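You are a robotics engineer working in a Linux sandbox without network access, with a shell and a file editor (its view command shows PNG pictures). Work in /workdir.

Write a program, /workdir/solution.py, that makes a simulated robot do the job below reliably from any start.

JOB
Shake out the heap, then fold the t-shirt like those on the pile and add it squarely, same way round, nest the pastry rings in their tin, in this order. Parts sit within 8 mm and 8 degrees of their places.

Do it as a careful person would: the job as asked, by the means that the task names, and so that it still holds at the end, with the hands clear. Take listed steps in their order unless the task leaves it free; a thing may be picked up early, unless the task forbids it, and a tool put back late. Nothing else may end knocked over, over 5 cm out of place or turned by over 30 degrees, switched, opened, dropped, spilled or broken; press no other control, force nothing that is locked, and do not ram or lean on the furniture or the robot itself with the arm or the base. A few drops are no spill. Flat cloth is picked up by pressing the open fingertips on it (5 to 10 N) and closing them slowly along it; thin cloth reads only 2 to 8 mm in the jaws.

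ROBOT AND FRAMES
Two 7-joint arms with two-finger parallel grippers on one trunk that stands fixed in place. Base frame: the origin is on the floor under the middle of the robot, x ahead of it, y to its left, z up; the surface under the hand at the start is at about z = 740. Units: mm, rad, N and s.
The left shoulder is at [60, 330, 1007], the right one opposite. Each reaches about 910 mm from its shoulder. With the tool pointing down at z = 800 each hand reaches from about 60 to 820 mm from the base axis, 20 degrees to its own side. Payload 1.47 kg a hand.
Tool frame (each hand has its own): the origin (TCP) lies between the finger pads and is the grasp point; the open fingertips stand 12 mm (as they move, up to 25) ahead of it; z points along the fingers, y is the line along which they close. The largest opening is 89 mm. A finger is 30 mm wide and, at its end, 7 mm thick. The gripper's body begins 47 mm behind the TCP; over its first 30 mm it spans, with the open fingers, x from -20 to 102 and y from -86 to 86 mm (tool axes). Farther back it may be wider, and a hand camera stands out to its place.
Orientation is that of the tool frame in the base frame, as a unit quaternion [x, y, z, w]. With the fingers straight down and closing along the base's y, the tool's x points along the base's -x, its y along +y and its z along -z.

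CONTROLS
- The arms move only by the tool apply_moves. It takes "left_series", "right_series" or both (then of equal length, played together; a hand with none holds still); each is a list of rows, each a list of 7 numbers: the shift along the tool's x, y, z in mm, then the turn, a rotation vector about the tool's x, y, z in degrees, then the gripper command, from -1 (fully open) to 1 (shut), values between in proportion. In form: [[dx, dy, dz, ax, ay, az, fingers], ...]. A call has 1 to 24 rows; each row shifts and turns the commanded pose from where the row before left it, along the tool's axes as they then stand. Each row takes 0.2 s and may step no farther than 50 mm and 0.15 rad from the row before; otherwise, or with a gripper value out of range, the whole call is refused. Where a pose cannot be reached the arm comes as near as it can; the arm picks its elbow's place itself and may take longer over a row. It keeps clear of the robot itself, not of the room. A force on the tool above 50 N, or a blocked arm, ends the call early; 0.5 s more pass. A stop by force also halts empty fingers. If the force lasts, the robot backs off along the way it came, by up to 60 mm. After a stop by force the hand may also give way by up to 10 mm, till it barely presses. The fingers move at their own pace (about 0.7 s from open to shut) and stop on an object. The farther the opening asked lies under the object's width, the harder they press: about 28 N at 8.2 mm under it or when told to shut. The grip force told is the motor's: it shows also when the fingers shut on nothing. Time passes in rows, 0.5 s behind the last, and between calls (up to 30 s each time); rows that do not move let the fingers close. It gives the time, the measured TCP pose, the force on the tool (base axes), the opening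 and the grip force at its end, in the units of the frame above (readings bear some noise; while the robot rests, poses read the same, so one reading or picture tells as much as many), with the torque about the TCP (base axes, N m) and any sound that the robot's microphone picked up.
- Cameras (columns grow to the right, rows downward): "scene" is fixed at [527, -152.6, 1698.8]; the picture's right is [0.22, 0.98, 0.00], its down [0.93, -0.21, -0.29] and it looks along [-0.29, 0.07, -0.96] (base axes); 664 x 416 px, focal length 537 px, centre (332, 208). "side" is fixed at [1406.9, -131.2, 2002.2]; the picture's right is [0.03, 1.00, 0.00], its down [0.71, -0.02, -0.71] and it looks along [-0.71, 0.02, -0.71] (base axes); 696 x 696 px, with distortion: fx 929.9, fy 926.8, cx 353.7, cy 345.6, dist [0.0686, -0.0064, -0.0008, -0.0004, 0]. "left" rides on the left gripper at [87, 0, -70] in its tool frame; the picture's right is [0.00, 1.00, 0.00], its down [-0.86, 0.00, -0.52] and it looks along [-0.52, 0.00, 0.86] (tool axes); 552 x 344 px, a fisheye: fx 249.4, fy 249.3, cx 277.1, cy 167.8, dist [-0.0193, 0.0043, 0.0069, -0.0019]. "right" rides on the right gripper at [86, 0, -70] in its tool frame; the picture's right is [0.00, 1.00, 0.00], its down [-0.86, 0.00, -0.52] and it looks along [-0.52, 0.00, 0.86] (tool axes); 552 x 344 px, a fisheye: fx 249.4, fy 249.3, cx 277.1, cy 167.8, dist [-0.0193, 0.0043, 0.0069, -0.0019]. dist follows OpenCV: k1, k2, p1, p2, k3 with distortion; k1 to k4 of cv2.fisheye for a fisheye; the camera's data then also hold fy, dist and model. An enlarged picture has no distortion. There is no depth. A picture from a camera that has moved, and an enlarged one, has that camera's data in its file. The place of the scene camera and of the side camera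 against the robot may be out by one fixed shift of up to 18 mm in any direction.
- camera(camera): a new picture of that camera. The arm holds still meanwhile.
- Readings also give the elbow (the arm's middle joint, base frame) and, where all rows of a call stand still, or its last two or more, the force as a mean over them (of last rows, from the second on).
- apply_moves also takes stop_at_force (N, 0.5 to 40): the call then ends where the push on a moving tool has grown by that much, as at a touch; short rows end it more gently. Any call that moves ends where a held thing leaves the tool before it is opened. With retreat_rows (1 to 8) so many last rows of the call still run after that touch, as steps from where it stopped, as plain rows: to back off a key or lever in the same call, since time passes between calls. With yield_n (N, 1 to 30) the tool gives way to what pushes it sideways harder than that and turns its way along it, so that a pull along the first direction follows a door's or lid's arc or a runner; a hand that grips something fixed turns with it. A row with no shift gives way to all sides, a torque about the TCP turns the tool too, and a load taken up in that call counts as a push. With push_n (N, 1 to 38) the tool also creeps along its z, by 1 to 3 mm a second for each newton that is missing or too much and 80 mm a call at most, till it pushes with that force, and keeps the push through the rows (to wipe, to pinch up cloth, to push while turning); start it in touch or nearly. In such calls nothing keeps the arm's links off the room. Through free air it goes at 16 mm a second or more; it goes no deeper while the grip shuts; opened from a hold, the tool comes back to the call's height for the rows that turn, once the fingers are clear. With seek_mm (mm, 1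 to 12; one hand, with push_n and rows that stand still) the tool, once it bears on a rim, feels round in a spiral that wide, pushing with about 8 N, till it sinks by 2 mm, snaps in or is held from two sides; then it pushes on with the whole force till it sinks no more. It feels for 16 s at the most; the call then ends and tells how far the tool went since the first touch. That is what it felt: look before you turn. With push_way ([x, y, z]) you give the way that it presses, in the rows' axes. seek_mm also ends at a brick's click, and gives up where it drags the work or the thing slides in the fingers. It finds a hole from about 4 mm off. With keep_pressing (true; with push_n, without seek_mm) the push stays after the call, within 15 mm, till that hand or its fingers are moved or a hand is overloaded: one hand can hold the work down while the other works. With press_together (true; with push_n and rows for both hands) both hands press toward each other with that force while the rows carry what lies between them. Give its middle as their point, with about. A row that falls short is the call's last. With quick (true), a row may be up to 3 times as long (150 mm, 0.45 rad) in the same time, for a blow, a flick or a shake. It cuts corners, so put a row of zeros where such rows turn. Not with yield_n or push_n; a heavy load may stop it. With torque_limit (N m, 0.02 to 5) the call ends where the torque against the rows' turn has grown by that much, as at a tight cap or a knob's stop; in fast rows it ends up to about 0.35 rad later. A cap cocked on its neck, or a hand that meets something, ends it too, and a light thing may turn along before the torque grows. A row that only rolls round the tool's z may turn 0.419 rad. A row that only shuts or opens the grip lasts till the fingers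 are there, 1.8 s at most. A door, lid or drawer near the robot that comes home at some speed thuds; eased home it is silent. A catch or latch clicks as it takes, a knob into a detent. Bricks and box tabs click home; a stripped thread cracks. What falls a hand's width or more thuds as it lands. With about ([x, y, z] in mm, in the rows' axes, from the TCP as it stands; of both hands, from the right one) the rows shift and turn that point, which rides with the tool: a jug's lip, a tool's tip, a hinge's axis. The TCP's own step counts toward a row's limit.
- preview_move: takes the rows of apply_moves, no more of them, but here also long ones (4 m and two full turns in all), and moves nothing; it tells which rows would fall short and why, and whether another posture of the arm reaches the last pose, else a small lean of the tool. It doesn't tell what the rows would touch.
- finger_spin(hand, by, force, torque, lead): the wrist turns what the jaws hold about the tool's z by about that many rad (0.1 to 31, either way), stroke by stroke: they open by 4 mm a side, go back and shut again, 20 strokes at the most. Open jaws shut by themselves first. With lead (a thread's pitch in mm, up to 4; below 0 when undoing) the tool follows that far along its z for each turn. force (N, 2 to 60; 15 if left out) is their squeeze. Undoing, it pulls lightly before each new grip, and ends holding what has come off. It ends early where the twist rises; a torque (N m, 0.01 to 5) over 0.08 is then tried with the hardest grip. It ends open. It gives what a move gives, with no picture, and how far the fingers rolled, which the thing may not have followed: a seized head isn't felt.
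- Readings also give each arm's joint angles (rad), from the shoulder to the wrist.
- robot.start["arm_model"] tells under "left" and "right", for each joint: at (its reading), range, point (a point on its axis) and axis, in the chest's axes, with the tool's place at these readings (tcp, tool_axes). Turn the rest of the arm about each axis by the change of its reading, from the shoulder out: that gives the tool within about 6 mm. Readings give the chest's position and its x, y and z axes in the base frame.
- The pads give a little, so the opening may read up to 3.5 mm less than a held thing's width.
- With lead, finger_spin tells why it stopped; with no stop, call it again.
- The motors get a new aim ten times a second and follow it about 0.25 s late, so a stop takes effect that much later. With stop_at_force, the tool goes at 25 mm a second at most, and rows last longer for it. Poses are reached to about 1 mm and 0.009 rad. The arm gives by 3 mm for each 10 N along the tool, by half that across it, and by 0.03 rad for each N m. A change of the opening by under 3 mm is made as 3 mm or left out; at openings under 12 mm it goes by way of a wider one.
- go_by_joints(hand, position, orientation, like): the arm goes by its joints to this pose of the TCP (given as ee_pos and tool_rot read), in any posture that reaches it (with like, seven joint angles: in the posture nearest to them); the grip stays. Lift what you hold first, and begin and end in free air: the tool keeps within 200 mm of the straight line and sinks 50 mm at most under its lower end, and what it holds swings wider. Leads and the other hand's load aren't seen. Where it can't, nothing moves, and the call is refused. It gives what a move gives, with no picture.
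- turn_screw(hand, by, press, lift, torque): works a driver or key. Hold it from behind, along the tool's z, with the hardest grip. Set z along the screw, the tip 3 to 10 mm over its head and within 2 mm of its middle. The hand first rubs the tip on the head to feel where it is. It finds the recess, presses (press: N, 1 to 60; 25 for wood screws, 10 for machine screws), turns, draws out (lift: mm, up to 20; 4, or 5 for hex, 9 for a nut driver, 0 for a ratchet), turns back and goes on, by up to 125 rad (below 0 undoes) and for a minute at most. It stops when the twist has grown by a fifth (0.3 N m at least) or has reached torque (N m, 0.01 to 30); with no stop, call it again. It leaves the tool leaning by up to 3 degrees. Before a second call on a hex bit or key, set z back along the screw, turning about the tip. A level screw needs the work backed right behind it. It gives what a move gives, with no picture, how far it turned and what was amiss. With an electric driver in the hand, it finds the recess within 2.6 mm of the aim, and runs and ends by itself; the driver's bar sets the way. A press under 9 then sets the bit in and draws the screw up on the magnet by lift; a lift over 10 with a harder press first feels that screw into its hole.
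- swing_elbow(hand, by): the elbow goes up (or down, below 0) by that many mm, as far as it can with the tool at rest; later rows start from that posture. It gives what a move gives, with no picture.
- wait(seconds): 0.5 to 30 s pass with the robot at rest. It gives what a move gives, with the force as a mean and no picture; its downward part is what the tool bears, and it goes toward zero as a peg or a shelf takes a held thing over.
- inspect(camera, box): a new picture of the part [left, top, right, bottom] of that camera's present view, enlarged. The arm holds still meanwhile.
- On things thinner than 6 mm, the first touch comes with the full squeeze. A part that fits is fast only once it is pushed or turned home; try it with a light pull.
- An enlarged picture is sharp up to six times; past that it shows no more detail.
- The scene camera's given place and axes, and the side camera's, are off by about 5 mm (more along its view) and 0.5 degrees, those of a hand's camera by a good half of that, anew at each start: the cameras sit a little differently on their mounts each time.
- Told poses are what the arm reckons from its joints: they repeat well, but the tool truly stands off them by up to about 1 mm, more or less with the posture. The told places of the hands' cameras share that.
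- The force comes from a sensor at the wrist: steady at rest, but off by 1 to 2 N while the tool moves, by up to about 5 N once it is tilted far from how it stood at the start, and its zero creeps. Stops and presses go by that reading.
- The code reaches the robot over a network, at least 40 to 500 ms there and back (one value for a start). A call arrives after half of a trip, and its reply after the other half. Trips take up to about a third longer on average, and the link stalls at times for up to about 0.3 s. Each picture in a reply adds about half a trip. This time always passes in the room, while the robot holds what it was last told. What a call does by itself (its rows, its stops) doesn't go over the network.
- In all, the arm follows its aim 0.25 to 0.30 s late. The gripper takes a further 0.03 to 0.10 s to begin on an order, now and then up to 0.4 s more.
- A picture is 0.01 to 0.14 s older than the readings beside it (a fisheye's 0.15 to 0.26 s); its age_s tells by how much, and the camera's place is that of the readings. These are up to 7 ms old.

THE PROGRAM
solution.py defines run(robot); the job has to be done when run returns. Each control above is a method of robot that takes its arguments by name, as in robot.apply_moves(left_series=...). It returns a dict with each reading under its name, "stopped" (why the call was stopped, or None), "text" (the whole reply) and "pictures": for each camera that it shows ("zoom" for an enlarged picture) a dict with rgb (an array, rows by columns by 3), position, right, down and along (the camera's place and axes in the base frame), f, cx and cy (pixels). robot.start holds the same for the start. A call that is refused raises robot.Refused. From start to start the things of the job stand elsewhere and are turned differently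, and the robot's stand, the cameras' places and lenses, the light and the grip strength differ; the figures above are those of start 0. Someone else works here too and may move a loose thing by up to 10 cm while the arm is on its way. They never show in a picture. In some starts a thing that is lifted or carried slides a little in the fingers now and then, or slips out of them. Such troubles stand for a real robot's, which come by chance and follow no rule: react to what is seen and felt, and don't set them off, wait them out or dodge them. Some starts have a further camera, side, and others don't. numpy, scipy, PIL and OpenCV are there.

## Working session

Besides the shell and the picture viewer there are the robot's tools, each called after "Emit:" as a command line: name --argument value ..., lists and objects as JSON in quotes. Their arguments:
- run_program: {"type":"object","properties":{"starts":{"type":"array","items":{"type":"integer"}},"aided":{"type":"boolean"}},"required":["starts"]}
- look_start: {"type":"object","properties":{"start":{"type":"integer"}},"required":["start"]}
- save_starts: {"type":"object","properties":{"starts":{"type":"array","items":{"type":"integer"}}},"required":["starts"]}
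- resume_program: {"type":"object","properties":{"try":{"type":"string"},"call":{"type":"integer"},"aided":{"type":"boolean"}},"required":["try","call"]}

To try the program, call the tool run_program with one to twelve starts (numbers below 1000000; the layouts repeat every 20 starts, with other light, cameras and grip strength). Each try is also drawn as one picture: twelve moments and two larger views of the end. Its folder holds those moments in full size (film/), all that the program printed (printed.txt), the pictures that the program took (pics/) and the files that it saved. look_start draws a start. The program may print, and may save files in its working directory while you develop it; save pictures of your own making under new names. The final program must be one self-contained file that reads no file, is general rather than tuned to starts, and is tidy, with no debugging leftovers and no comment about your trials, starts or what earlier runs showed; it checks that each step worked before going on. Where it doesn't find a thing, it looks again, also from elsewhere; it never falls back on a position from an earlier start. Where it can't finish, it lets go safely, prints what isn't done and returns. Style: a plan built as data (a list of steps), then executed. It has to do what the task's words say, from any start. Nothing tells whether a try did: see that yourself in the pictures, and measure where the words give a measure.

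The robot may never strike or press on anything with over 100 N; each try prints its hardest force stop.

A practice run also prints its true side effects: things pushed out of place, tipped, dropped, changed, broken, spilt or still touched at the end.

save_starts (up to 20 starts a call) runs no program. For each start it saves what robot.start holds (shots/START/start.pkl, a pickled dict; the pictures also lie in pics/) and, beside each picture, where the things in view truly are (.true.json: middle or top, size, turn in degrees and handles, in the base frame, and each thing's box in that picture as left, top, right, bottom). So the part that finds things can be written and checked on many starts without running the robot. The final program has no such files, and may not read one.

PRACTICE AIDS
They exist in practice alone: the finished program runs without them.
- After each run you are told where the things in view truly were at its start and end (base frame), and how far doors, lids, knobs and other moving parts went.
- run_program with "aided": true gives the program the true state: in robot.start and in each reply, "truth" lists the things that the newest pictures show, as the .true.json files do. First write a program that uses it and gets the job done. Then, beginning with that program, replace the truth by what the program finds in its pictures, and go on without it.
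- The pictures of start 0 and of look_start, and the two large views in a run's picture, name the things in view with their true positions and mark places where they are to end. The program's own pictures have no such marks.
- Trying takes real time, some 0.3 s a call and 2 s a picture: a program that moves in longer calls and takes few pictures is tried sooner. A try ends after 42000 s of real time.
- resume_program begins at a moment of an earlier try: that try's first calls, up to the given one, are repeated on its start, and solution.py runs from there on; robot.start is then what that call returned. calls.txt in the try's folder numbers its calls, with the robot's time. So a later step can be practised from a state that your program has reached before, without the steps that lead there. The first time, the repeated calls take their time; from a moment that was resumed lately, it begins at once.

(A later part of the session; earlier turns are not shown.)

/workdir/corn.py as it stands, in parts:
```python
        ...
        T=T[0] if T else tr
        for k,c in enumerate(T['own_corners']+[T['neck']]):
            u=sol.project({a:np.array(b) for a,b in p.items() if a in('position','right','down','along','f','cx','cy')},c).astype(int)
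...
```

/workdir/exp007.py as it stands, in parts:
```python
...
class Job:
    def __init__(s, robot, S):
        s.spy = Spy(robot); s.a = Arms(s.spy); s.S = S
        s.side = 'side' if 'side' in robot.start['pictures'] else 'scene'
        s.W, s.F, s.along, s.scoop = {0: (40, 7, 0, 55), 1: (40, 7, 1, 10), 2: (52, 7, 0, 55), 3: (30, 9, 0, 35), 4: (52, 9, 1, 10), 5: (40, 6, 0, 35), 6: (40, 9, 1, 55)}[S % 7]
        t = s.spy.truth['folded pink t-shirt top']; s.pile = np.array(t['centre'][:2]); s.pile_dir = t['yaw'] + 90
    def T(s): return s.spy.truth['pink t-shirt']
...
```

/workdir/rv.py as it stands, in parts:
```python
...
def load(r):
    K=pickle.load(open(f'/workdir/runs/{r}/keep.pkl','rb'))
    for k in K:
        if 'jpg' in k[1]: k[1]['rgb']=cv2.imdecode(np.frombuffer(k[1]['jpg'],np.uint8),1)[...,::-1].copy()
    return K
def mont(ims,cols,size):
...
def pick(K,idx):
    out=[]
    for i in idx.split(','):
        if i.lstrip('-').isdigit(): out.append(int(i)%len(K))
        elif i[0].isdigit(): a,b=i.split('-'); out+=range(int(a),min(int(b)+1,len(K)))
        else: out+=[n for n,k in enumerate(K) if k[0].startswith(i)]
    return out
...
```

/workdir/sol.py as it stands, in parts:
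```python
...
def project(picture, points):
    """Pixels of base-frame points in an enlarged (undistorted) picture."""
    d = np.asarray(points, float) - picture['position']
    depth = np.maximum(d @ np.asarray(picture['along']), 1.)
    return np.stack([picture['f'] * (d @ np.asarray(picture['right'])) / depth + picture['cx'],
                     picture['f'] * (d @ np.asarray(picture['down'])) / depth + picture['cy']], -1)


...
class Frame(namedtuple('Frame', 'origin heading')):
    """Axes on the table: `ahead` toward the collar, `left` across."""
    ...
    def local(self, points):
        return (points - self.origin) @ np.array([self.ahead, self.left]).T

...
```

Emit:
run_program --starts '[52,53,54,55,56,57,58,59,60,61]' --aided true

```text
start 52: the program ran to its end; ended at 373 s after 177 calls; force stops 0; side effects: none; picture: runs/017_start52/film.png
truly, at the start (base frame, mm): pink t-shirt middle [486.0, -335.0, 775.0], its own corners (two of the hem, then the upper outer ends) [[552.0, -339.0, 741.0], [494.0, -340.0, 741.0], [451.0, -241.0, 741.0], [541.0, -414.0, 746.0]], the middle of its top edge [400.0, -335.0, 750.0], 19% lying open; ring tin middle [427.0, -44.0, 751.0], turned -120.0 degrees; largest pastry ring middle [483.0, 97.0, 756.0], turned -105.0 degrees; large pastry ring middle [302.0, -33.0, 756.0], turned -91.0 degrees; medium pastry ring middle [360.0, 61.0, 756.0], turned -91.0 degrees; small pastry ring middle [405.0, 166.0, 756.0], turned -90.0 degrees; smallest pastry ring middle [249.0, 1.0, 756.0], turned -86.0 degrees; folded pink t-shirt middle [690.0, 15.0, 771.0], turned -107.0 degrees; folded pink t-shirt middle [688.0, 19.0, 750.0], turned -109.0 degrees
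truly, at the end (base frame, mm): pink t-shirt middle [669.0, 26.0, 792.0], its own corners (two of the hem, then the upper outer ends) [[776.0, 14.0, 786.0], [738.0, -57.0, 793.0], [725.0, 23.0, 789.0], [714.0, -22.0, 796.0]], the middle of its top edge [787.0, 26.0, 785.0], 29% lying open; ring tin middle [427.0, -44.0, 751.0], turned -120.0 degrees; largest pastry ring middle [426.0, -44.0, 760.0], turned -121.0 degrees; large pastry ring middle [426.0, -45.0, 760.0], turned -82.0 degrees; medium pastry ring middle [425.0, -45.0, 760.0], turned -90.0 degrees; small pastry ring middle [426.0, -45.0, 760.0], turned -101.0 degrees; smallest pastry ring middle [425.0, -46.0, 760.0], turned -68.0 degrees; folded pink t-shirt middle [690.0, 15.0, 771.0], turned -107.0 degrees; folded pink t-shirt middle [688.0, 19.0, 750.0], turned -109.0 degrees; espresso cup middle [353.0, -638.0, 764.0], turned 90.0 degrees; white truffle middle [284.0, -620.0, 753.0], turned -91.0 degrees; mini tartlet middle [283.0, -688.0, 751.0], turned -90.0 degrees; mini canele middle [355.0, -725.0, 756.0], turned -90.0 degrees; pistachio cake middle [283.0, -765.0, 749.0], turned -90.0 degrees; mousse glass middle [355.0, -800.0, 763.0], turned -90.0 degrees
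spread the t-shirt: the hem does not show
nest the 30 mm ring: no ring stands where it was seen
undone 0

start 53: the program ran to its end; ended at 303 s after 97 calls; force stops 0; side effects: class tee is still touched; picture: runs/017_start53/film.png
truly, at the start (base frame, mm): pink t-shirt middle [486.0, -335.0, 775.0], its own corners (two of the hem, then the upper outer ends) [[552.0, -339.0, 741.0], [494.0, -340.0, 741.0], [451.0, -241.0, 741.0], [541.0, -413.0, 746.0]], the middle of its top edge [400.0, -335.0, 750.0], 19% lying open; ring tin middle [385.0, -50.0, 751.0], turned -83.0 degrees; largest pastry ring middle [372.0, 52.0, 756.0], turned -70.0 degrees; large pastry ring middle [288.0, -25.0, 756.0], turned -95.0 degrees; medium pastry ring middle [269.0, 77.0, 756.0], turned -74.0 degrees; small pastry ring middle [446.0, 115.0, 756.0], turned -81.0 degrees; smallest pastry ring middle [405.0, 161.0, 756.0], turned -64.0 degrees; folded pink t-shirt middle [627.0, 34.0, 771.0], turned -76.0 degrees; folded pink t-shirt middle [626.0, 43.0, 750.0], turned -79.0 degrees; espresso cup middle [353.0, -638.0, 764.0], turned 90.0 degrees; white truffle middle [283.0, -615.0, 753.0], turned -90.0 degrees; mini tartlet middle [283.0, -688.0, 751.0], turned -90.0 degrees
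truly, at the end (base frame, mm): pink t-shirt middle [332.0, -327.0, 747.0], its own corners (two of the hem, then the upper outer ends) [[549.0, -469.0, 742.0], [478.0, -188.0, 742.0], [264.0, -165.0, 759.0], [313.0, -486.0, 754.0]], the middle of its top edge [309.0, -345.0, 746.0], 67% lying open; ring tin middle [385.0, -50.0, 751.0], turned -83.0 degrees; largest pastry ring middle [372.0, 52.0, 756.0], turned -70.0 degrees; large pastry ring middle [288.0, -25.0, 756.0], turned -95.0 degrees; medium pastry ring middle [269.0, 77.0, 756.0], turned -74.0 degrees; small pastry ring middle [446.0, 115.0, 756.0], turned -81.0 degrees; smallest pastry ring middle [405.0, 161.0, 756.0], turned -64.0 degrees; folded pink t-shirt middle [626.0, 43.0, 750.0], turned -79.0 degrees; folded pink t-shirt middle [627.0, 34.0, 771.0], turned -76.0 degrees
spread the t-shirt: the hem does not show
cap in spread_till_the_hem_shows

start 54: the program ran to its end; ended at 388 s after 173 calls; force stops 0; side effects: none; picture: runs/017_start54/film.png
truly, at the start (base frame, mm): pink t-shirt middle [494.0, -325.0, 775.0], its own corners (two of the hem, then the upper outer ends) [[428.0, -321.0, 741.0], [486.0, -320.0, 741.0], [528.0, -420.0, 741.0], [439.0, -247.0, 746.0]], the middle of its top edge [580.0, -326.0, 750.0], 19% lying open; ring tin middle [404.0, -41.0, 751.0], turned -109.0 degrees; largest pastry ring middle [421.0, 64.0, 756.0], turned -72.0 degrees; large pastry ring middle [302.0, -10.0, 756.0], turned -77.0 degrees; medium pastry ring middle [273.0, 86.0, 756.0], turned -78.0 degrees; small pastry ring middle [493.0, 156.0, 756.0], turned -61.0 degrees; smallest pastry ring middle [336.0, 145.0, 756.0], turned -100.0 degrees;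 folded pink t-shirt middle [620.0, -33.0, 771.0], turned -98.0 degrees; folded pink t-shirt middle [618.0, -36.0, 750.0], turned -101.0 degrees
truly, at the end (base frame, mm): pink t-shirt middle [590.0, -22.0, 792.0], its own corners (two of the hem, then the upper outer ends) [[672.0, -10.0, 783.0], [653.0, -99.0, 788.0], [656.0, -37.0, 788.0], [645.0, -64.0, 797.0]], the middle of its top edge [717.0, 7.0, 783.0], 31% lying open; ring tin middle [404.0, -41.0, 751.0], turned -109.0 degrees; largest pastry ring middle [405.0, -40.0, 760.0], turned -84.0 degrees; large pastry ring middle [405.0, -40.0, 760.0], turned -68.0 degrees; medium pastry ring middle [404.0, -39.0, 760.0], turned -76.0 degrees; small pastry ring middle [404.0, -38.0, 760.0], turned -90.0 degrees; smallest pastry ring middle [403.0, -37.0, 760.0], turned -117.0 degrees; folded pink t-shirt middle [620.0, -33.0, 771.0], turned -98.0 degrees; folded pink t-shirt middle [618.0, -36.0, 750.0], turned -101.0 degrees; espresso cup middle [353.0, -638.0, 764.0], turned 90.0 degrees; white truffle middle [283.0, -619.0, 753.0], turned -88.0 degrees; mini tartlet middle [283.0, -688.0, 751.0], turned -90.0 degrees; mini canele middle [355.0, -725.0, 756.0], turned -90.0 degrees; pistachio cake middle [283.0, -765.0, 749.0], turned -90.0 degrees; mousse glass middle [355.0, -800.0, 763.0], turned -90.0 degrees
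undone 0

start 55: the program ran to its end; ended at 333 s after 166 calls; force stops 0; side effects: none; picture: runs/017_start55/film.png
truly, at the start (base frame, mm): pink t-shirt middle [486.0, -335.0, 775.0], its own corners (two of the hem, then the upper outer ends) [[552.0, -339.0, 741.0], [494.0, -340.0, 741.0], [451.0, -241.0, 741.0], [541.0, -414.0, 746.0]], the middle of its top edge [400.0, -335.0, 750.0], 19% lying open; ring tin middle [427.0, -28.0, 751.0], turned -66.0 degrees; largest pastry ring middle [408.0, 83.0, 756.0], turned -96.0 degrees; large pastry ring middle [298.0, -55.0, 756.0], turned -125.0 degrees; medium pastry ring middle [338.0, 50.0, 756.0], turned -81.0 degrees; small pastry ring middle [456.0, 157.0, 756.0], turned -104.0 degrees; smallest pastry ring middle [410.0, 161.0, 756.0], turned -118.0 degrees; folded pink t-shirt middle [639.0, 41.0, 771.0], turned -90.0 degrees; folded pink t-shirt middle [638.0, 44.0, 750.0], turned -92.0 degrees; white truffle middle [283.0, -615.0, 753.0], turned -90.0 degrees; espresso cup middle [353.0, -638.0, 764.0], turned 90.0 degrees
truly, at the end (base frame, mm): pink t-shirt middle [620.0, 48.0, 795.0], its own corners (two of the hem, then the upper outer ends) [[707.0, 83.0, 792.0], [696.0, -3.0, 794.0], [669.0, 85.0, 794.0], [687.0, 32.0, 800.0]], the middle of its top edge [733.0, 67.0, 783.0], 29% lying open; ring tin middle [427.0, -28.0, 751.0], turned -66.0 degrees; largest pastry ring middle [428.0, -27.0, 760.0], turned -118.0 degrees; large pastry ring middle [428.0, -25.0, 760.0], turned -113.0 degrees; medium pastry ring middle [429.0, -25.0, 760.0], turned -89.0 degrees; small pastry ring middle [428.0, -26.0, 760.0], turned -122.0 degrees; smallest pastry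 ring middle [429.0, -26.0, 760.0], turned -138.0 degrees; folded pink t-shirt middle [639.0, 42.0, 771.0], turned -90.0 degrees; folded pink t-shirt middle [638.0, 44.0, 750.0], turned -92.0 degrees; espresso cup middle [353.0, -638.0, 764.0], turned 90.0 degrees; white truffle middle [284.0, -618.0, 753.0], turned -88.0 degrees; mini tartlet middle [283.0, -688.0, 751.0], turned -90.0 degrees; mini canele middle [355.0, -725.0, 756.0], turned -90.0 degrees; pistachio cake middle [283.0, -765.0, 749.0], turned -90.0 degrees; mousse glass middle [355.0, -800.0, 763.0], turned -90.0 degrees
nest the 39 mm ring: no ring stands where it was seen
undone 0

start 56: the program ran to its end; ended at 301 s after 105 calls; force stops 0; side effects: class tee is still touched; picture: runs/017_start56/film.png
truly, at the start (base frame, mm): pink t-shirt middle [494.0, -325.0, 775.0], its own corners (two of the hem, then the upper outer ends) [[428.0, -321.0, 741.0], [486.0, -320.0, 741.0], [529.0, -419.0, 741.0], [439.0, -247.0, 746.0]], the middle of its top edge [580.0, -325.0, 750.0], 19% lying open; ring tin middle [407.0, -24.0, 751.0], turned -86.0 degrees; largest pastry ring middle [396.0, 78.0, 756.0], turned -104.0 degrees; large pastry ring middle [284.0, -10.0, 756.0], turned -100.0 degrees; medium pastry ring middle [286.0, 80.0, 756.0], turned -114.0 degrees; small pastry ring middle [358.0, 148.0, 756.0], turned -72.0 degrees; smallest pastry ring middle [285.0, 143.0, 756.0], turned -92.0 degrees; espresso cup middle [353.0, -638.0, 764.0], turned 90.0 degrees; folded pink t-shirt middle [617.0, 37.0, 771.0], turned -80.0 degrees; white truffle middle [283.0, -615.0, 753.0], turned -90.0 degrees; folded pink t-shirt middle [616.0, 46.0, 750.0], turned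 -82.0 degrees; mini canele middle [355.0, -725.0, 756.0], turned -90.0 degrees; mini tartlet middle [283.0, -688.0, 751.0], turned -90.0 degrees; checked napkin middle [838.0, -331.0, 766.0], its own corners [[832.0, -343.0, 741.0], [761.0, -419.0, 746.0], [949.0, -332.0, 744.0], [888.0, -226.0, 740.0]], 19% lying open
truly, at the end (base frame, mm): pink t-shirt middle [361.0, -383.0, 748.0], its own corners (two of the hem, then the upper outer ends) [[285.0, -186.0, 770.0], [439.0, -172.0, 742.0], [579.0, -465.0, 743.0], [369.0, -488.0, 754.0]], the middle of its top edge [360.0, -566.0, 742.0], 67% lying open; ring tin middle [407.0, -24.0, 751.0], turned -86.0 degrees; largest pastry ring middle [396.0, 78.0, 756.0], turned -104.0 degrees; large pastry ring middle [284.0, -10.0, 756.0], turned -100.0 degrees; medium pastry ring middle [286.0, 80.0, 756.0], turned -114.0 degrees; small pastry ring middle [358.0, 148.0, 756.0], turned -72.0 degrees; smallest pastry ring middle [285.0, 143.0, 756.0], turned -92.0 degrees; espresso cup middle [353.0, -638.0, 764.0], turned 90.0 degrees; white truffle middle [284.0, -617.0, 753.0], turned -88.0 degrees; mini tartlet middle [283.0, -688.0, 751.0], turned -90.0 degrees; mini canele middle [355.0, -725.0, 756.0], turned -90.0 degrees; folded pink t-shirt middle [616.0, 46.0, 750.0], turned -82.0 degrees; folded pink t-shirt middle [617.0, 37.0, 771.0], turned -80.0 degrees; pistachio cake middle [283.0, -765.0, 749.0], turned -90.0 degrees; mousse glass middle [355.0, -800.0, 763.0], turned -90.0 degrees
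fold its first side: a pose is out of reach
fold its first side: the first fold does not lie right
cap in take_the_far_corner

start 57: the program ran to its end; ended at 393 s after 185 calls; force stops 0; side effects: none; picture: runs/017_start57/film.png
truly, at the start (base frame, mm): pink t-shirt middle [486.0, -335.0, 775.0], its own corners (two of the hem, then the upper outer ends) [[552.0, -339.0, 741.0], [494.0, -340.0, 741.0], [451.0, -241.0, 741.0], [541.0, -414.0, 746.0]], the middle of its top edge [400.0, -335.0, 750.0], 19% lying open; ring tin middle [421.0, -80.0, 751.0], turned -78.0 degrees; largest pastry ring middle [503.0, 152.0, 756.0], turned -87.0 degrees; large pastry ring middle [299.0, -29.0, 756.0], turned -118.0 degrees; medium pastry ring middle [402.0, 78.0, 756.0], turned -120.0 degrees; small pastry ring middle [383.0, 152.0, 756.0], turned -94.0 degrees; smallest pastry ring middle [282.0, 44.0, 756.0], turned -96.0 degrees; folded pink t-shirt middle [614.0, -19.0, 771.0], turned -86.0 degrees; folded pink t-shirt middle [615.0, -14.0, 750.0], turned -88.0 degrees; espresso cup middle [353.0, -638.0, 764.0], turned 90.0 degrees; white truffle middle [283.0, -615.0, 753.0], turned -90.0 degrees
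truly, at the end (base frame, mm): pink t-shirt middle [587.0, -21.0, 797.0], its own corners (two of the hem, then the upper outer ends) [[671.0, -3.0, 783.0], [653.0, -53.0, 783.0], [616.0, 20.0, 793.0], [651.0, -60.0, 801.0]], the middle of its top edge [707.0, 16.0, 783.0], 28% lying open; ring tin middle [421.0, -80.0, 751.0], turned -78.0 degrees; largest pastry ring middle [422.0, -79.0, 760.0], turned -114.0 degrees; large pastry ring middle [422.0, -79.0, 760.0], turned -111.0 degrees; medium pastry ring middle [422.0, -80.0, 760.0], turned -130.0 degrees; small pastry ring middle [422.0, -81.0, 760.0], turned 32.0 degrees; smallest pastry ring middle [422.0, -80.0, 760.0], turned -93.0 degrees; folded pink t-shirt middle [614.0, -19.0, 771.0], turned -86.0 degrees; folded pink t-shirt middle [615.0, -14.0, 750.0], turned -88.0 degrees; espresso cup middle [353.0, -638.0, 764.0], turned 90.0 degrees; white truffle middle [283.0, -621.0, 753.0], turned -88.0 degrees; mini tartlet middle [283.0, -688.0, 751.0], turned -90.0 degrees; mini canele middle [355.0, -725.0, 756.0], turned -90.0 degrees; pistachio cake middle [283.0, -765.0, 749.0], turned -90.0 degrees; mousse glass middle [355.0, -800.0, 763.0], turned -90.0 degrees
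spread the t-shirt: the hem does not show
nest the 30 mm ring: stopped in row 6 (left hand): the held thing left the tool; the commanded pose is now the measured one
undone 0

start 58: the program ran to its end; ended at 307 s after 146 calls; force stops 0; side effects: none; picture: runs/017_start58/film.png
truly, at the start (base frame, mm): pink t-shirt middle [494.0, -325.0, 775.0], its own corners (two of the hem, then the upper outer ends) [[428.0, -321.0, 741.0], [486.0, -320.0, 741.0], [529.0, -419.0, 741.0], [439.0, -247.0, 746.0]], the middle of its top edge [580.0, -325.0, 750.0], 19% lying open; ring tin middle [380.0, -46.0, 751.0], turned -82.0 degrees; largest pastry ring middle [385.0, 44.0, 756.0], turned -85.0 degrees; large pastry ring middle [278.0, -79.0, 756.0], turned -106.0 degrees; medium pastry ring middle [286.0, 48.0, 756.0], turned -93.0 degrees; small pastry ring middle [360.0, 108.0, 756.0], turned -97.0 degrees; smallest pastry ring middle [333.0, 160.0, 756.0], turned -101.0 degrees; folded pink t-shirt middle [583.0, 43.0, 771.0], turned -82.0 degrees; folded pink t-shirt middle [583.0, 51.0, 750.0], turned -85.0 degrees
truly, at the end (base frame, mm): pink t-shirt middle [559.0, 38.0, 797.0], its own corners (two of the hem, then the upper outer ends) [[651.0, 82.0, 788.0], [641.0, -6.0, 787.0], [584.0, 92.0, 799.0], [617.0, 7.0, 809.0]], the middle of its top edge [660.0, 81.0, 786.0], 26% lying open; ring tin middle [380.0, -46.0, 751.0], turned -82.0 degrees; largest pastry ring middle [381.0, -46.0, 760.0], turned -84.0 degrees; large pastry ring middle [382.0, -46.0, 760.0], turned -95.0 degrees; medium pastry ring middle [381.0, -46.0, 760.0], turned -94.0 degrees; small pastry ring middle [381.0, -47.0, 760.0], turned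 -110.0 degrees; smallest pastry ring middle [382.0, -46.0, 760.0], turned -122.0 degrees; folded pink t-shirt middle [583.0, 43.0, 771.0], turned -82.0 degrees; folded pink t-shirt middle [583.0, 51.0, 750.0], turned -85.0 degrees; espresso cup middle [353.0, -638.0, 764.0], turned 90.0 degrees; white truffle middle [283.0, -615.0, 753.0], turned -90.0 degrees; mini tartlet middle [283.0, -688.0, 751.0], turned -90.0 degrees; mini canele middle [355.0, -725.0, 756.0], turned -90.0 degrees; pistachio cake middle [283.0, -765.0, 749.0], turned -90.0 degrees; mousse glass middle [355.0, -800.0, 763.0], turned -90.0 degrees
undone 0

start 59: the program ran to its end; ended at 420 s after 194 calls; force stops 0; side effects: none; picture: runs/017_start59/film.png
truly, at the start (base frame, mm): pink t-shirt middle [486.0, -335.0, 775.0], its own corners (two of the hem, then the upper outer ends) [[552.0, -339.0, 741.0], [494.0, -340.0, 741.0], [451.0, -241.0, 741.0], [541.0, -413.0, 746.0]], the middle of its top edge [400.0, -335.0, 750.0], 19% lying open; ring tin middle [373.0, -75.0, 751.0], turned -92.0 degrees; largest pastry ring middle [379.0, 56.0, 756.0], turned -121.0 degrees; large pastry ring middle [287.0, -71.0, 756.0], turned -93.0 degrees; medium pastry ring middle [284.0, 75.0, 756.0], turned -109.0 degrees; small pastry ring middle [430.0, 159.0, 756.0], turned -67.0 degrees; smallest pastry ring middle [285.0, 146.0, 756.0], turned -114.0 degrees; folded pink t-shirt middle [609.0, -22.0, 771.0], turned -107.0 degrees; folded pink t-shirt middle [607.0, -17.0, 750.0], turned -110.0 degrees; espresso cup middle [353.0, -638.0, 764.0], turned 90.0 degrees; white truffle middle [283.0, -615.0, 753.0], turned -90.0 degrees
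truly, at the end (base frame, mm): pink t-shirt middle [486.0, -335.0, 775.0], its own corners (two of the hem, then the upper outer ends) [[552.0, -339.0, 741.0], [494.0, -340.0, 741.0], [451.0, -241.0, 741.0], [541.0, -413.0, 746.0]], the middle of its top edge [400.0, -335.0, 750.0], 19% lying open; ring tin middle [373.0, -75.0, 751.0], turned -92.0 degrees; largest pastry ring middle [373.0, -75.0, 760.0], turned -130.0 degrees; large pastry ring middle [373.0, -75.0, 760.0], turned -101.0 degrees; medium pastry ring middle [374.0, -76.0, 760.0], turned 114.0 degrees; small pastry ring middle [374.0, -75.0, 760.0], turned 89.0 degrees; smallest pastry ring middle [374.0, -75.0, 760.0], turned 165.0 degrees; folded pink t-shirt middle [609.0, -22.0, 771.0], turned -107.0 degrees; folded pink t-shirt middle [607.0, -17.0, 750.0], turned -110.0 degrees; espresso cup middle [353.0, -638.0, 764.0], turned 90.0 degrees; white truffle middle [283.0, -615.0, 753.0], turned -90.0 degrees; mini tartlet middle [283.0, -688.0, 751.0], turned -90.0 degrees; mini canele middle [355.0, -725.0, 756.0], turned -90.0 degrees; pistachio cake middle [283.0, -765.0, 749.0], turned -90.0 degrees; mousse glass middle [355.0, -800.0, 763.0], turned -90.0 degrees
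nest the 58 mm ring: the ring slipped out
nest the 48 mm ring: the ring slipped out
nest the 39 mm ring: the ring slipped out
nest the 39 mm ring: the ring is not in the tin yet
nest the 39 mm ring: no ring stands where it was seen
nest the 30 mm ring: the ring slipped out
nest the 30 mm ring: the ring is not in the tin yet
nest the 20 mm ring: the ring slipped out
nest the 20 mm ring: the ring is not in the tin yet
undone 0

start 60: the program ran to its end; ended at 263 s after 130 calls; force stops 0; side effects: none; picture: runs/017_start60/film.png
truly, at the start (base frame, mm): pink t-shirt middle [494.0, -325.0, 775.0], its own corners (two of the hem, then the upper outer ends) [[428.0, -321.0, 741.0], [486.0, -320.0, 741.0], [529.0, -419.0, 741.0], [439.0, -247.0, 746.0]], the middle of its top edge [580.0, -325.0, 750.0], 19% lying open; ring tin middle [440.0, -21.0, 751.0], turned -74.0 degrees; largest pastry ring middle [464.0, 102.0, 756.0], turned -84.0 degrees; large pastry ring middle [304.0, -40.0, 756.0], turned -67.0 degrees; medium pastry ring middle [263.0, 65.0, 756.0], turned -96.0 degrees; small pastry ring middle [393.0, 164.0, 756.0], turned -84.0 degrees; smallest pastry ring middle [395.0, 75.0, 756.0], turned -80.0 degrees; folded pink t-shirt middle [666.0, 32.0, 771.0], turned -85.0 degrees; folded pink t-shirt middle [666.0, 39.0, 750.0], turned -87.0 degrees; espresso cup middle [353.0, -638.0, 764.0], turned 90.0 degrees; white truffle middle [283.0, -615.0, 753.0], turned -90.0 degrees
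truly, at the end (base frame, mm): pink t-shirt middle [494.0, -325.0, 775.0], its own corners (two of the hem, then the upper outer ends) [[428.0, -321.0, 741.0], [486.0, -320.0, 741.0], [529.0, -419.0, 741.0], [439.0, -247.0, 746.0]], the middle of its top edge [580.0, -325.0, 750.0], 19% lying open; ring tin middle [440.0, -21.0, 751.0], turned -74.0 degrees; largest pastry ring middle [440.0, -21.0, 760.0], turned -61.0 degrees; large pastry ring middle [440.0, -22.0, 760.0], turned -88.0 degrees; medium pastry ring middle [438.0, -21.0, 760.0], turned -89.0 degrees; small pastry ring middle [438.0, -22.0, 760.0], turned -100.0 degrees; smallest pastry ring middle [438.0, -22.0, 760.0], turned 174.0 degrees; folded pink t-shirt middle [666.0, 32.0, 771.0], turned -85.0 degrees; folded pink t-shirt middle [666.0, 39.0, 750.0], turned -87.0 degrees; espresso cup middle [353.0, -638.0, 764.0], turned 90.0 degrees; white truffle middle [283.0, -615.0, 753.0], turned -90.0 degrees; mini tartlet middle [283.0, -688.0, 751.0], turned -90.0 degrees; mini canele middle [355.0, -725.0, 756.0], turned -90.0 degrees; pistachio cake middle [283.0, -765.0, 749.0], turned -90.0 degrees; mousse glass middle [355.0, -800.0, 763.0], turned -90.0 degrees
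gauge the camera: the ring does not show from both sides
nest the 58 mm ring: the ring slipped out
nest the 48 mm ring: the ring slipped out
nest the 20 mm ring: the ring slipped out
nest the 20 mm ring: the ring is not in the tin yet
undone 0

start 61: the program ran to its end; ended at 156 s after 87 calls; force stops 0; side effects: none; picture: runs/017_start61/film.png
truly, at the start (base frame, mm): pink t-shirt middle [494.0, -325.0, 775.0], its own corners (two of the hem, then the upper outer ends) [[428.0, -321.0, 741.0], [486.0, -320.0, 741.0], [528.0, -420.0, 741.0], [439.0, -247.0, 746.0]], the middle of its top edge [580.0, -326.0, 750.0], 19% lying open; ring tin middle [489.0, 75.0, 751.0], turned -102.0 degrees; largest pastry ring middle [373.0, 73.0, 756.0], turned -108.0 degrees; large pastry ring middle [325.0, -51.0, 756.0], turned -74.0 degrees; medium pastry ring middle [263.0, 26.0, 756.0], turned -89.0 degrees; small pastry ring middle [404.0, 158.0, 756.0], turned -69.0 degrees; smallest pastry ring middle [326.0, 161.0, 756.0], turned -56.0 degrees; folded pink t-shirt middle [686.0, -41.0, 771.0], turned -92.0 degrees; folded pink t-shirt middle [684.0, -40.0, 750.0], turned -95.0 degrees
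truly, at the end (base frame, mm): pink t-shirt middle [494.0, -325.0, 775.0], its own corners (two of the hem, then the upper outer ends) [[428.0, -321.0, 741.0], [486.0, -320.0, 741.0], [528.0, -420.0, 741.0], [439.0, -247.0, 746.0]], the middle of its top edge [580.0, -326.0, 750.0], 19% lying open; ring tin middle [489.0, 75.0, 751.0], turned -102.0 degrees; largest pastry ring middle [490.0, 74.0, 760.0], turned -76.0 degrees; large pastry ring middle [489.0, 73.0, 760.0], turned -47.0 degrees; medium pastry ring middle [489.0, 73.0, 760.0], turned -65.0 degrees; small pastry ring middle [489.0, 72.0, 760.0], turned -74.0 degrees; smallest pastry ring middle [489.0, 71.0, 760.0], turned -49.0 degrees; folded pink t-shirt middle [684.0, -40.0, 750.0], turned -95.0 degrees; folded pink t-shirt middle [686.0, -41.0, 771.0], turned -92.0 degrees; espresso cup middle [353.0, -638.0, 764.0], turned 90.0 degrees; white truffle middle [283.0, -615.0, 753.0], turned -90.0 degrees; mini tartlet middle [283.0, -688.0, 751.0], turned -90.0 degrees; mini canele middle [355.0, -725.0, 756.0], turned -90.0 degrees; pistachio cake middle [283.0, -765.0, 749.0], turned -90.0 degrees; mousse glass middle [355.0, -800.0, 763.0], turned -90.0 degrees
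nest the 58 mm ring: the ring slipped out
nest the 30 mm ring: the ring slipped out
undone 0
```

```bash
cd /workdir; cat rv.py; for s in 52 54 55 57 58; do echo == $s; grep -E "^STEP|STOPPED" runs/017_start$s/log.txt | grep -v -E "ring|gauge" | awk '{printf "%s ", $0; print ""}' | cut -c1-90; grep KEEP runs/017_start$s/log.txt | grep -E "fold_second|fold_in|add_to" | awk '{printf "%s:%s ",$2,$3}'; echo; done
```

```text
"""rv.py out cols size run:idx,idx-idx,tag ... : montage of kept pictures"""
import pickle,sys,cv2,numpy as np
def load(r):
    K=pickle.load(open(f'/workdir/runs/{r}/keep.pkl','rb'))
    for k in K:
        if 'jpg' in k[1]: k[1]['rgb']=cv2.imdecode(np.frombuffer(k[1]['jpg'],np.uint8),1)[...,::-1].copy()
    return K
def mont(ims,cols,size):
    def fit(i):
        s=size/max(i.shape[:2]); i=cv2.resize(i,None,fx=s,fy=s,interpolation=cv2.INTER_AREA if s<1 else cv2.INTER_CUBIC); return i[:size,:size]
    ims=[fit(i) for i in ims]; rows=[]
    for n in range(0,len(ims),cols):
        part=ims[n:n+cols]; row=np.zeros((max(i.shape[0] for i in part),size*cols,3),np.uint8)
        for j,i in enumerate(part): row[:i.shape[0],j*size:j*size+i.shape[1]]=i
        rows.append(row)
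    return np.vstack(rows)
def pick(K,idx):
    out=[]
    for i in idx.split(','):
        if i.lstrip('-').isdigit(): out.append(int(i)%len(K))
        elif i[0].isdigit(): a,b=i.split('-'); out+=range(int(a),min(int(b)+1,len(K)))
        else: out+=[n for n,k in enumerate(K) if k[0].startswith(i)]
    return out
if __name__=='__main__':
    ims=[]
    for spec in sys.argv[4:]:
        r,idx=spec.split(':'); K=load(r)
        for i in pick(K,idx):
            k=K[i]; im=k[1]['rgb'].copy(); cv2.putText(im,f'{r.split("start")[1]}:{i} {k[0][:14]}',(4,24),0,.8,(255,255,0),2); ims.append(im)
    cv2.imwrite(sys.argv[1],mont(ims,int(sys.argv[2]),int(sys.argv[3]))[...,::-1])
== 52
STEP survey call 0 t 0 
STEP shake_heap call 4 t 7.9 
STEP take_a_corner call 8 t 18.5 
STEP take_the_far_corner call 13 t 29.5 
STEP spread_till_the_hem_shows call 19 t 45.3 
  STOPPED the hem does not show 
STEP take_a_corner call 38 t 101.0 
STEP take_the_far_corner call 38 t 101.0 
STEP spread_till_the_hem_shows call 45 t 119.0 
STEP lay_flat call 50 t 135.2 
STEP fold_first_side call 56 t 153.3 
STEP fold_second_side call 70 t 192.0 
STEP fold_in_half call 76 t 207.7 
STEP add_to_pile call 87 t 232.6 
12:fold_second_side 13:fold_in_half 14:fold_in_half 15:add_to_pile 16:add_to_pile 17:add_to_pile 18:add_to_pile 19:add_to_pile 20:add_to_pile 21:add_to_pile 22:add_to_pile 23:add_to_pile 24:add_to_pile 25:add_to_pile 26:add_to_pile 
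== 54
STEP survey call 0 t 0 
STEP shake_heap call 4 t 8.2 
STEP take_a_corner call 8 t 19.5 
STEP take_the_far_corner call 13 t 31.0 
STEP spread_till_the_hem_shows call 19 t 46.4 
STEP lay_flat call 50 t 143.1 
STEP fold_first_side call 56 t 162.5 
STEP fold_second_side call 70 t 203.3 
STEP fold_in_half call 76 t 218.1 
STEP add_to_pile call 89 t 244.7 
12:fold_second_side 13:fold_in_half 14:fold_in_half 15:fold_in_half 16:fold_in_half 17:add_to_pile 18:add_to_pile 19:add_to_pile 20:add_to_pile 21:add_to_pile 22:add_to_pile 23:add_to_pile 24:add_to_pile 25:add_to_pile 26:add_to_pile 27:add_to_pile 28:add_to_pile 
== 55
STEP survey call 0 t 0 
STEP shake_heap call 4 t 8.1 
STEP take_a_corner call 8 t 21.8 
STEP take_the_far_corner call 13 t 33.3 
STEP spread_till_the_hem_shows call 19 t 49.0 
STEP lay_flat call 44 t 119.8 
STEP fold_first_side call 50 t 137.4 
STEP fold_second_side call 57 t 155.8 
STEP fold_in_half call 63 t 169.0 
STEP add_to_pile call 76 t 194.1 
10:fold_second_side 11:fold_in_half 12:fold_in_half 13:fold_in_half 14:fold_in_half 15:add_to_pile 16:add_to_pile 17:add_to_pile 18:add_to_pile 19:add_to_pile 20:add_to_pile 21:add_to_pile 22:add_to_pile 23:add_to_pile 24:add_to_pile 25:add_to_pile 26:add_to_pile 
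== 57
STEP survey call 0 t 0 
STEP shake_heap call 4 t 8.2 
STEP take_a_corner call 8 t 18.8 
STEP take_the_far_corner call 13 t 30.4 
STEP spread_till_the_hem_shows call 19 t 45.7 
  STOPPED the hem does not show 
STEP take_a_corner call 38 t 103.9 
STEP take_the_far_corner call 38 t 103.9 
STEP spread_till_the_hem_shows call 44 t 119.6 
STEP lay_flat call 49 t 134.4 
STEP fold_first_side call 55 t 153.4 
STEP fold_second_side call 69 t 194.2 
STEP fold_in_half call 75 t 207.9 
STEP add_to_pile call 88 t 235.2 
  STOPPED stopped in row 6 (left hand): the held thing left the tool; the commanded pose i
12:fold_second_side 13:fold_in_half 14:fold_in_half 15:fold_in_half 16:fold_in_half 17:add_to_pile 18:add_to_pile 19:add_to_pile 20:add_to_pile 21:add_to_pile 22:add_to_pile 23:add_to_pile 24:add_to_pile 25:add_to_pile 26:add_to_pile 27:add_to_pile 28:add_to_pile 
== 58
STEP survey call 0 t 0 
STEP shake_heap call 4 t 8.4 
STEP take_a_corner call 8 t 19.5 
STEP take_the_far_corner call 13 t 32.8 
STEP spread_till_the_hem_shows call 19 t 48.7 
STEP lay_flat call 30 t 82.8 
STEP fold_first_side call 36 t 102.3 
STEP fold_second_side call 43 t 124.1 
STEP fold_in_half call 49 t 138.7 
STEP add_to_pile call 62 t 166.7 
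8:fold_second_side 9:fold_in_half 10:fold_in_half 11:fold_in_half 12:fold_in_half 13:add_to_pile 14:add_to_pile 15:add_to_pile 16:add_to_pile 17:add_to_pile 18:add_to_pile 19:add_to_pile 20:add_to_pile 21:add_to_pile 22:add_to_pile 23:add_to_pile 24:add_to_pile 
```

```bash
cd /workdir; python3 rv.py /tmp/a.png 5 400 017_start52:12 017_start54:12 017_start55:10 017_start57:12 017_start58:8 017_start52:14 017_start54:16 017_start55:14 017_start57:16 017_start58:12 017_start52:26 017_start54:28 017_start55:26 017_start57:28 017_start58:24
```

```text
(no output)
```

View /tmp/a.png

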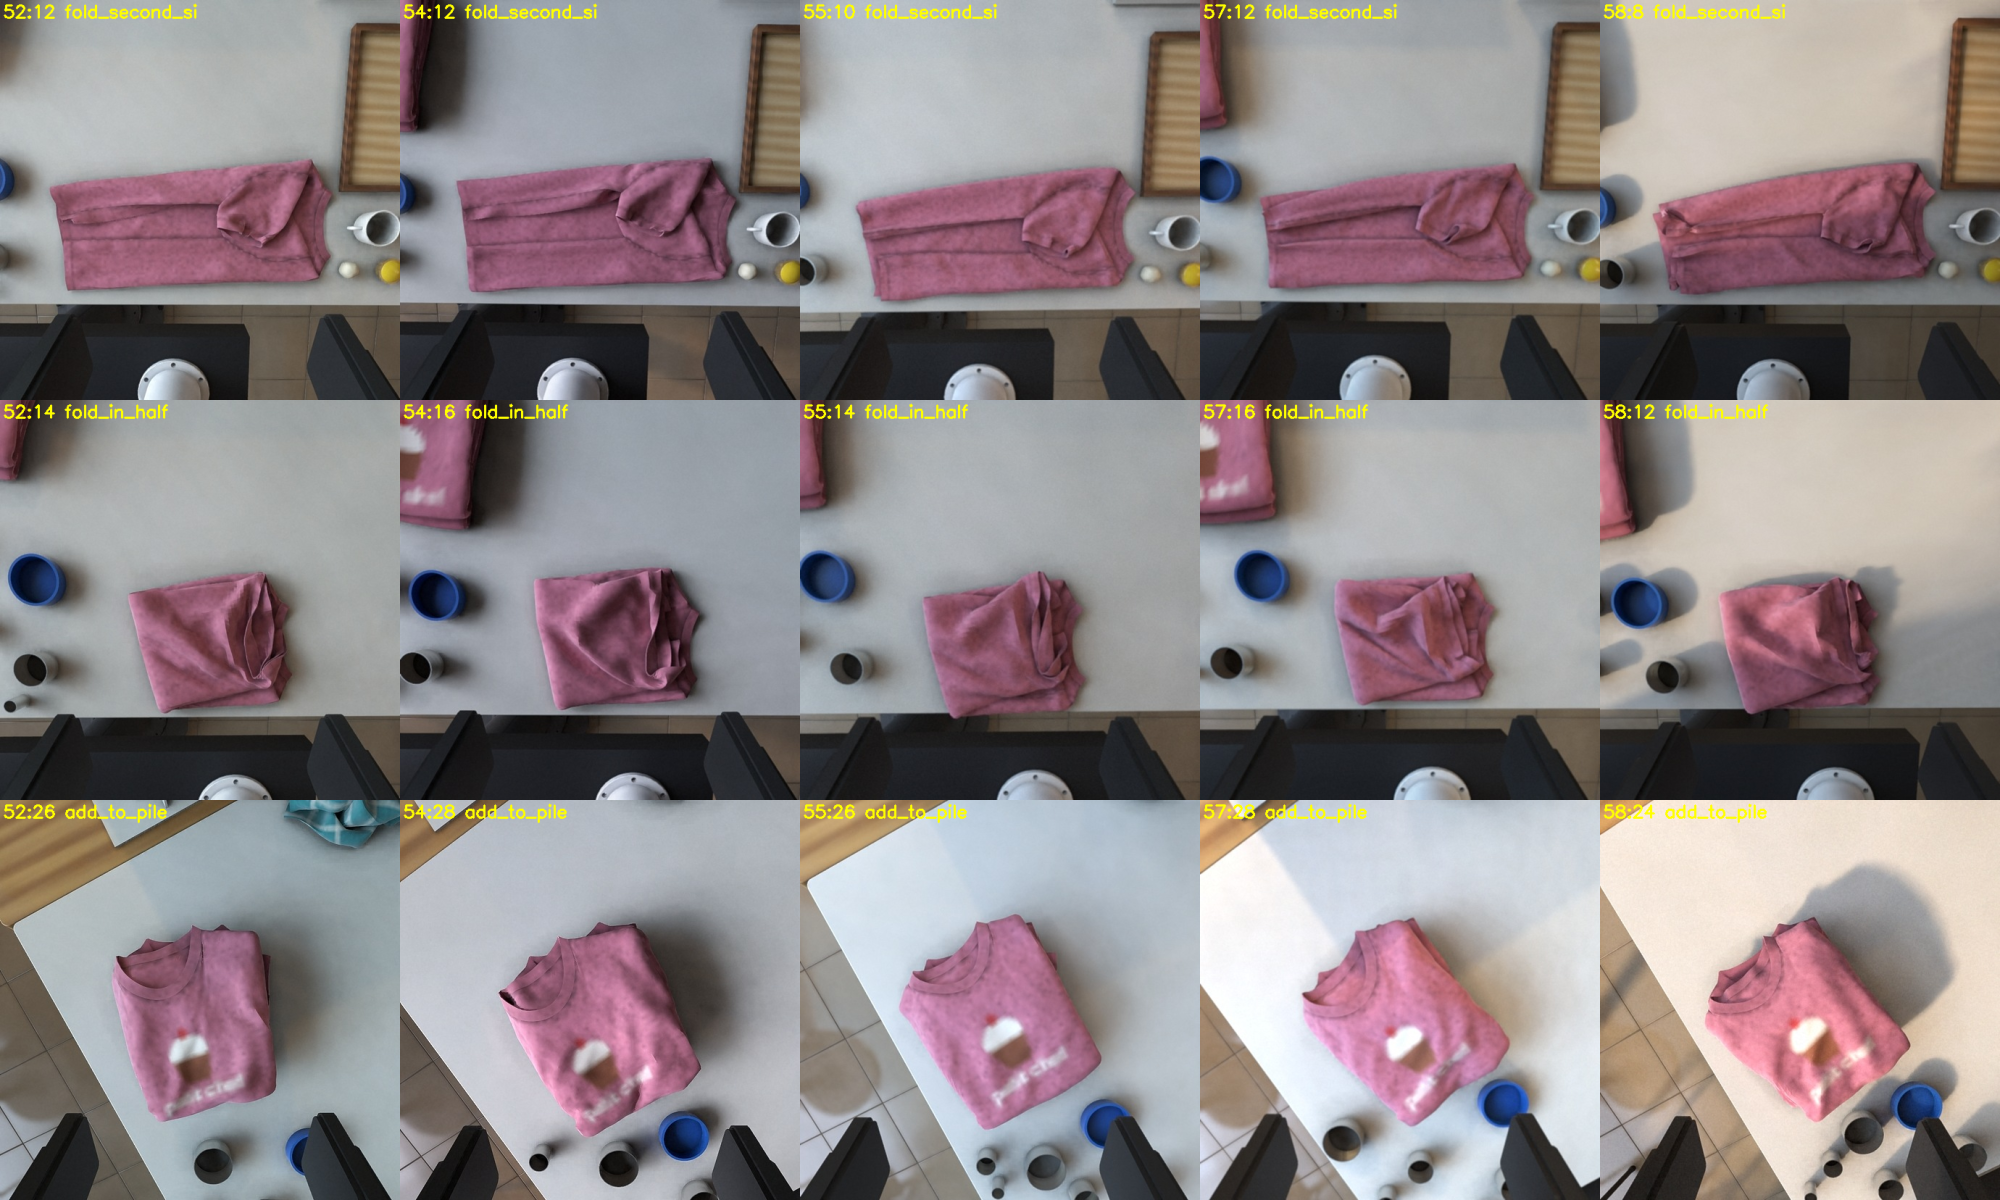

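```bash
cd /workdir; cat > packet.py <<'E'
"""packet.py out run:idx ... : ortho view of the packet in the true pile frame"""
import sys,cv2,numpy as np,sol,rv
from sol import *
def ortho(pic,fr,z,R=175,cell=.7):
    st=np.arange(-R,R,cell); a,l=np.meshgrid(-st,-st,indexing='ij')
    xy=fr.origin+a[...,None]*fr.ahead+l[...,None]*fr.left
    px=project(pic,np.dstack([xy,np.full(a.shape,z)])).astype(np.float32)
    return cv2.remap(pic['rgb'],px[...,0],px[...,1],cv2.INTER_CUBIC),lambda p:tuple(np.int32((R-np.array(p)[::-1])/cell))
def view(k,z=792,tag=''):
    t=k[2]['folded pink t-shirt top']; fr=Frame(np.array(t['centre'][:2]),t['yaw']+90)
    im,P=ortho(k[1],fr,z)
    cv2.rectangle(im,P((114.5,94.5)),P((-114.5,-94.5)),(0,255,0),1); cv2.line(im,P((150,0)),P((-150,0)),(0,255,0),1)
    s=k[2]['pink t-shirt']
    for c in s.get('own_corners',[]): cv2.circle(im,P(fr.local(np.array(c[:2]))),4,(0,255,255),1)
    cv2.putText(im,tag,(4,24),0,.7,(255,255,0),2)
    return im
if __name__=='__main__':
    ims=[]
    for spec in sys.argv[3:]:
        r,idx=spec.split(':'); K=rv.load(r)
        for i in rv.pick(K,idx): ims.append(view(K[i],tag=f'{r[-2:]}:{i}'))
    cv2.imwrite(sys.argv[1],rv.mont(ims,int(sys.argv[2]),500)[...,::-1])
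E
python3 -c "
import rv
K=rv.load('017_start52'); print(K[26][2]['folded pink t-shirt top']); print(K[26][2]['pink t-shirt'])"
python3 packet.py /tmp/a.png 3 017_start52:15,26 017_start54:28 017_start55:26 017_start57:28 017_start58:24
```

```text
{'name': 'folded pink t-shirt', 'centre': [690.0, 15.0, 771.0], 'size': [189.0, 229.0, 21.0], 'yaw': -107.0, 'tilt': 0, 'foot_top_z': [761.0, 782.0]}
{'name': 'pink t-shirt', 'centre': [669.0, 26.0, 792.0], 'corners': [[745.0, -90.0, 798.0], [804.0, 79.0, 785.0], [593.0, 132.0, 792.0], [560.0, -31.0, 796.0]], 'top_z': 815.0, 'own_corners': [[776.0, 14.0, 786.0], [738.0, -57.0, 793.0], [725.0, 23.0, 789.0], [714.0, -22.0, 796.0]], 'lies_open': 0.29, 'neck': [787.0, 26.0, 785.0]}
```

View /tmp/a.png

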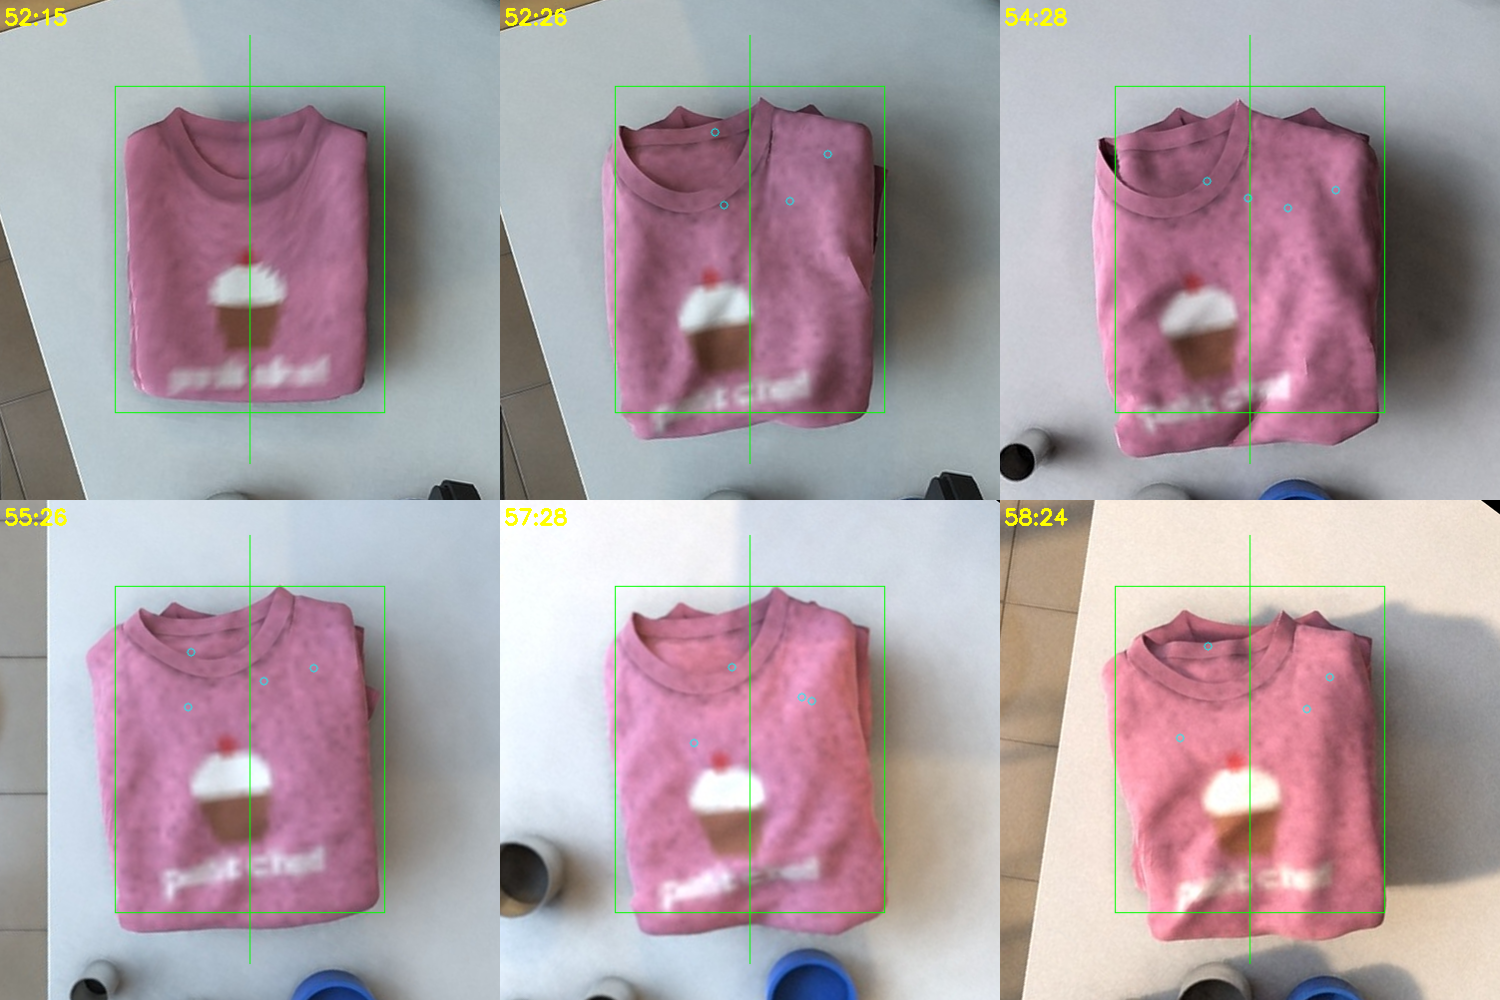

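```bash
cd /workdir; python3 rv.py /tmp/a.png 5 400 017_start54:13,14,15,19,21,23,25,27 017_start55:11,12,13,17,19,21,23,25 017_start54:22,24,26 
```

```text
(no output)
```

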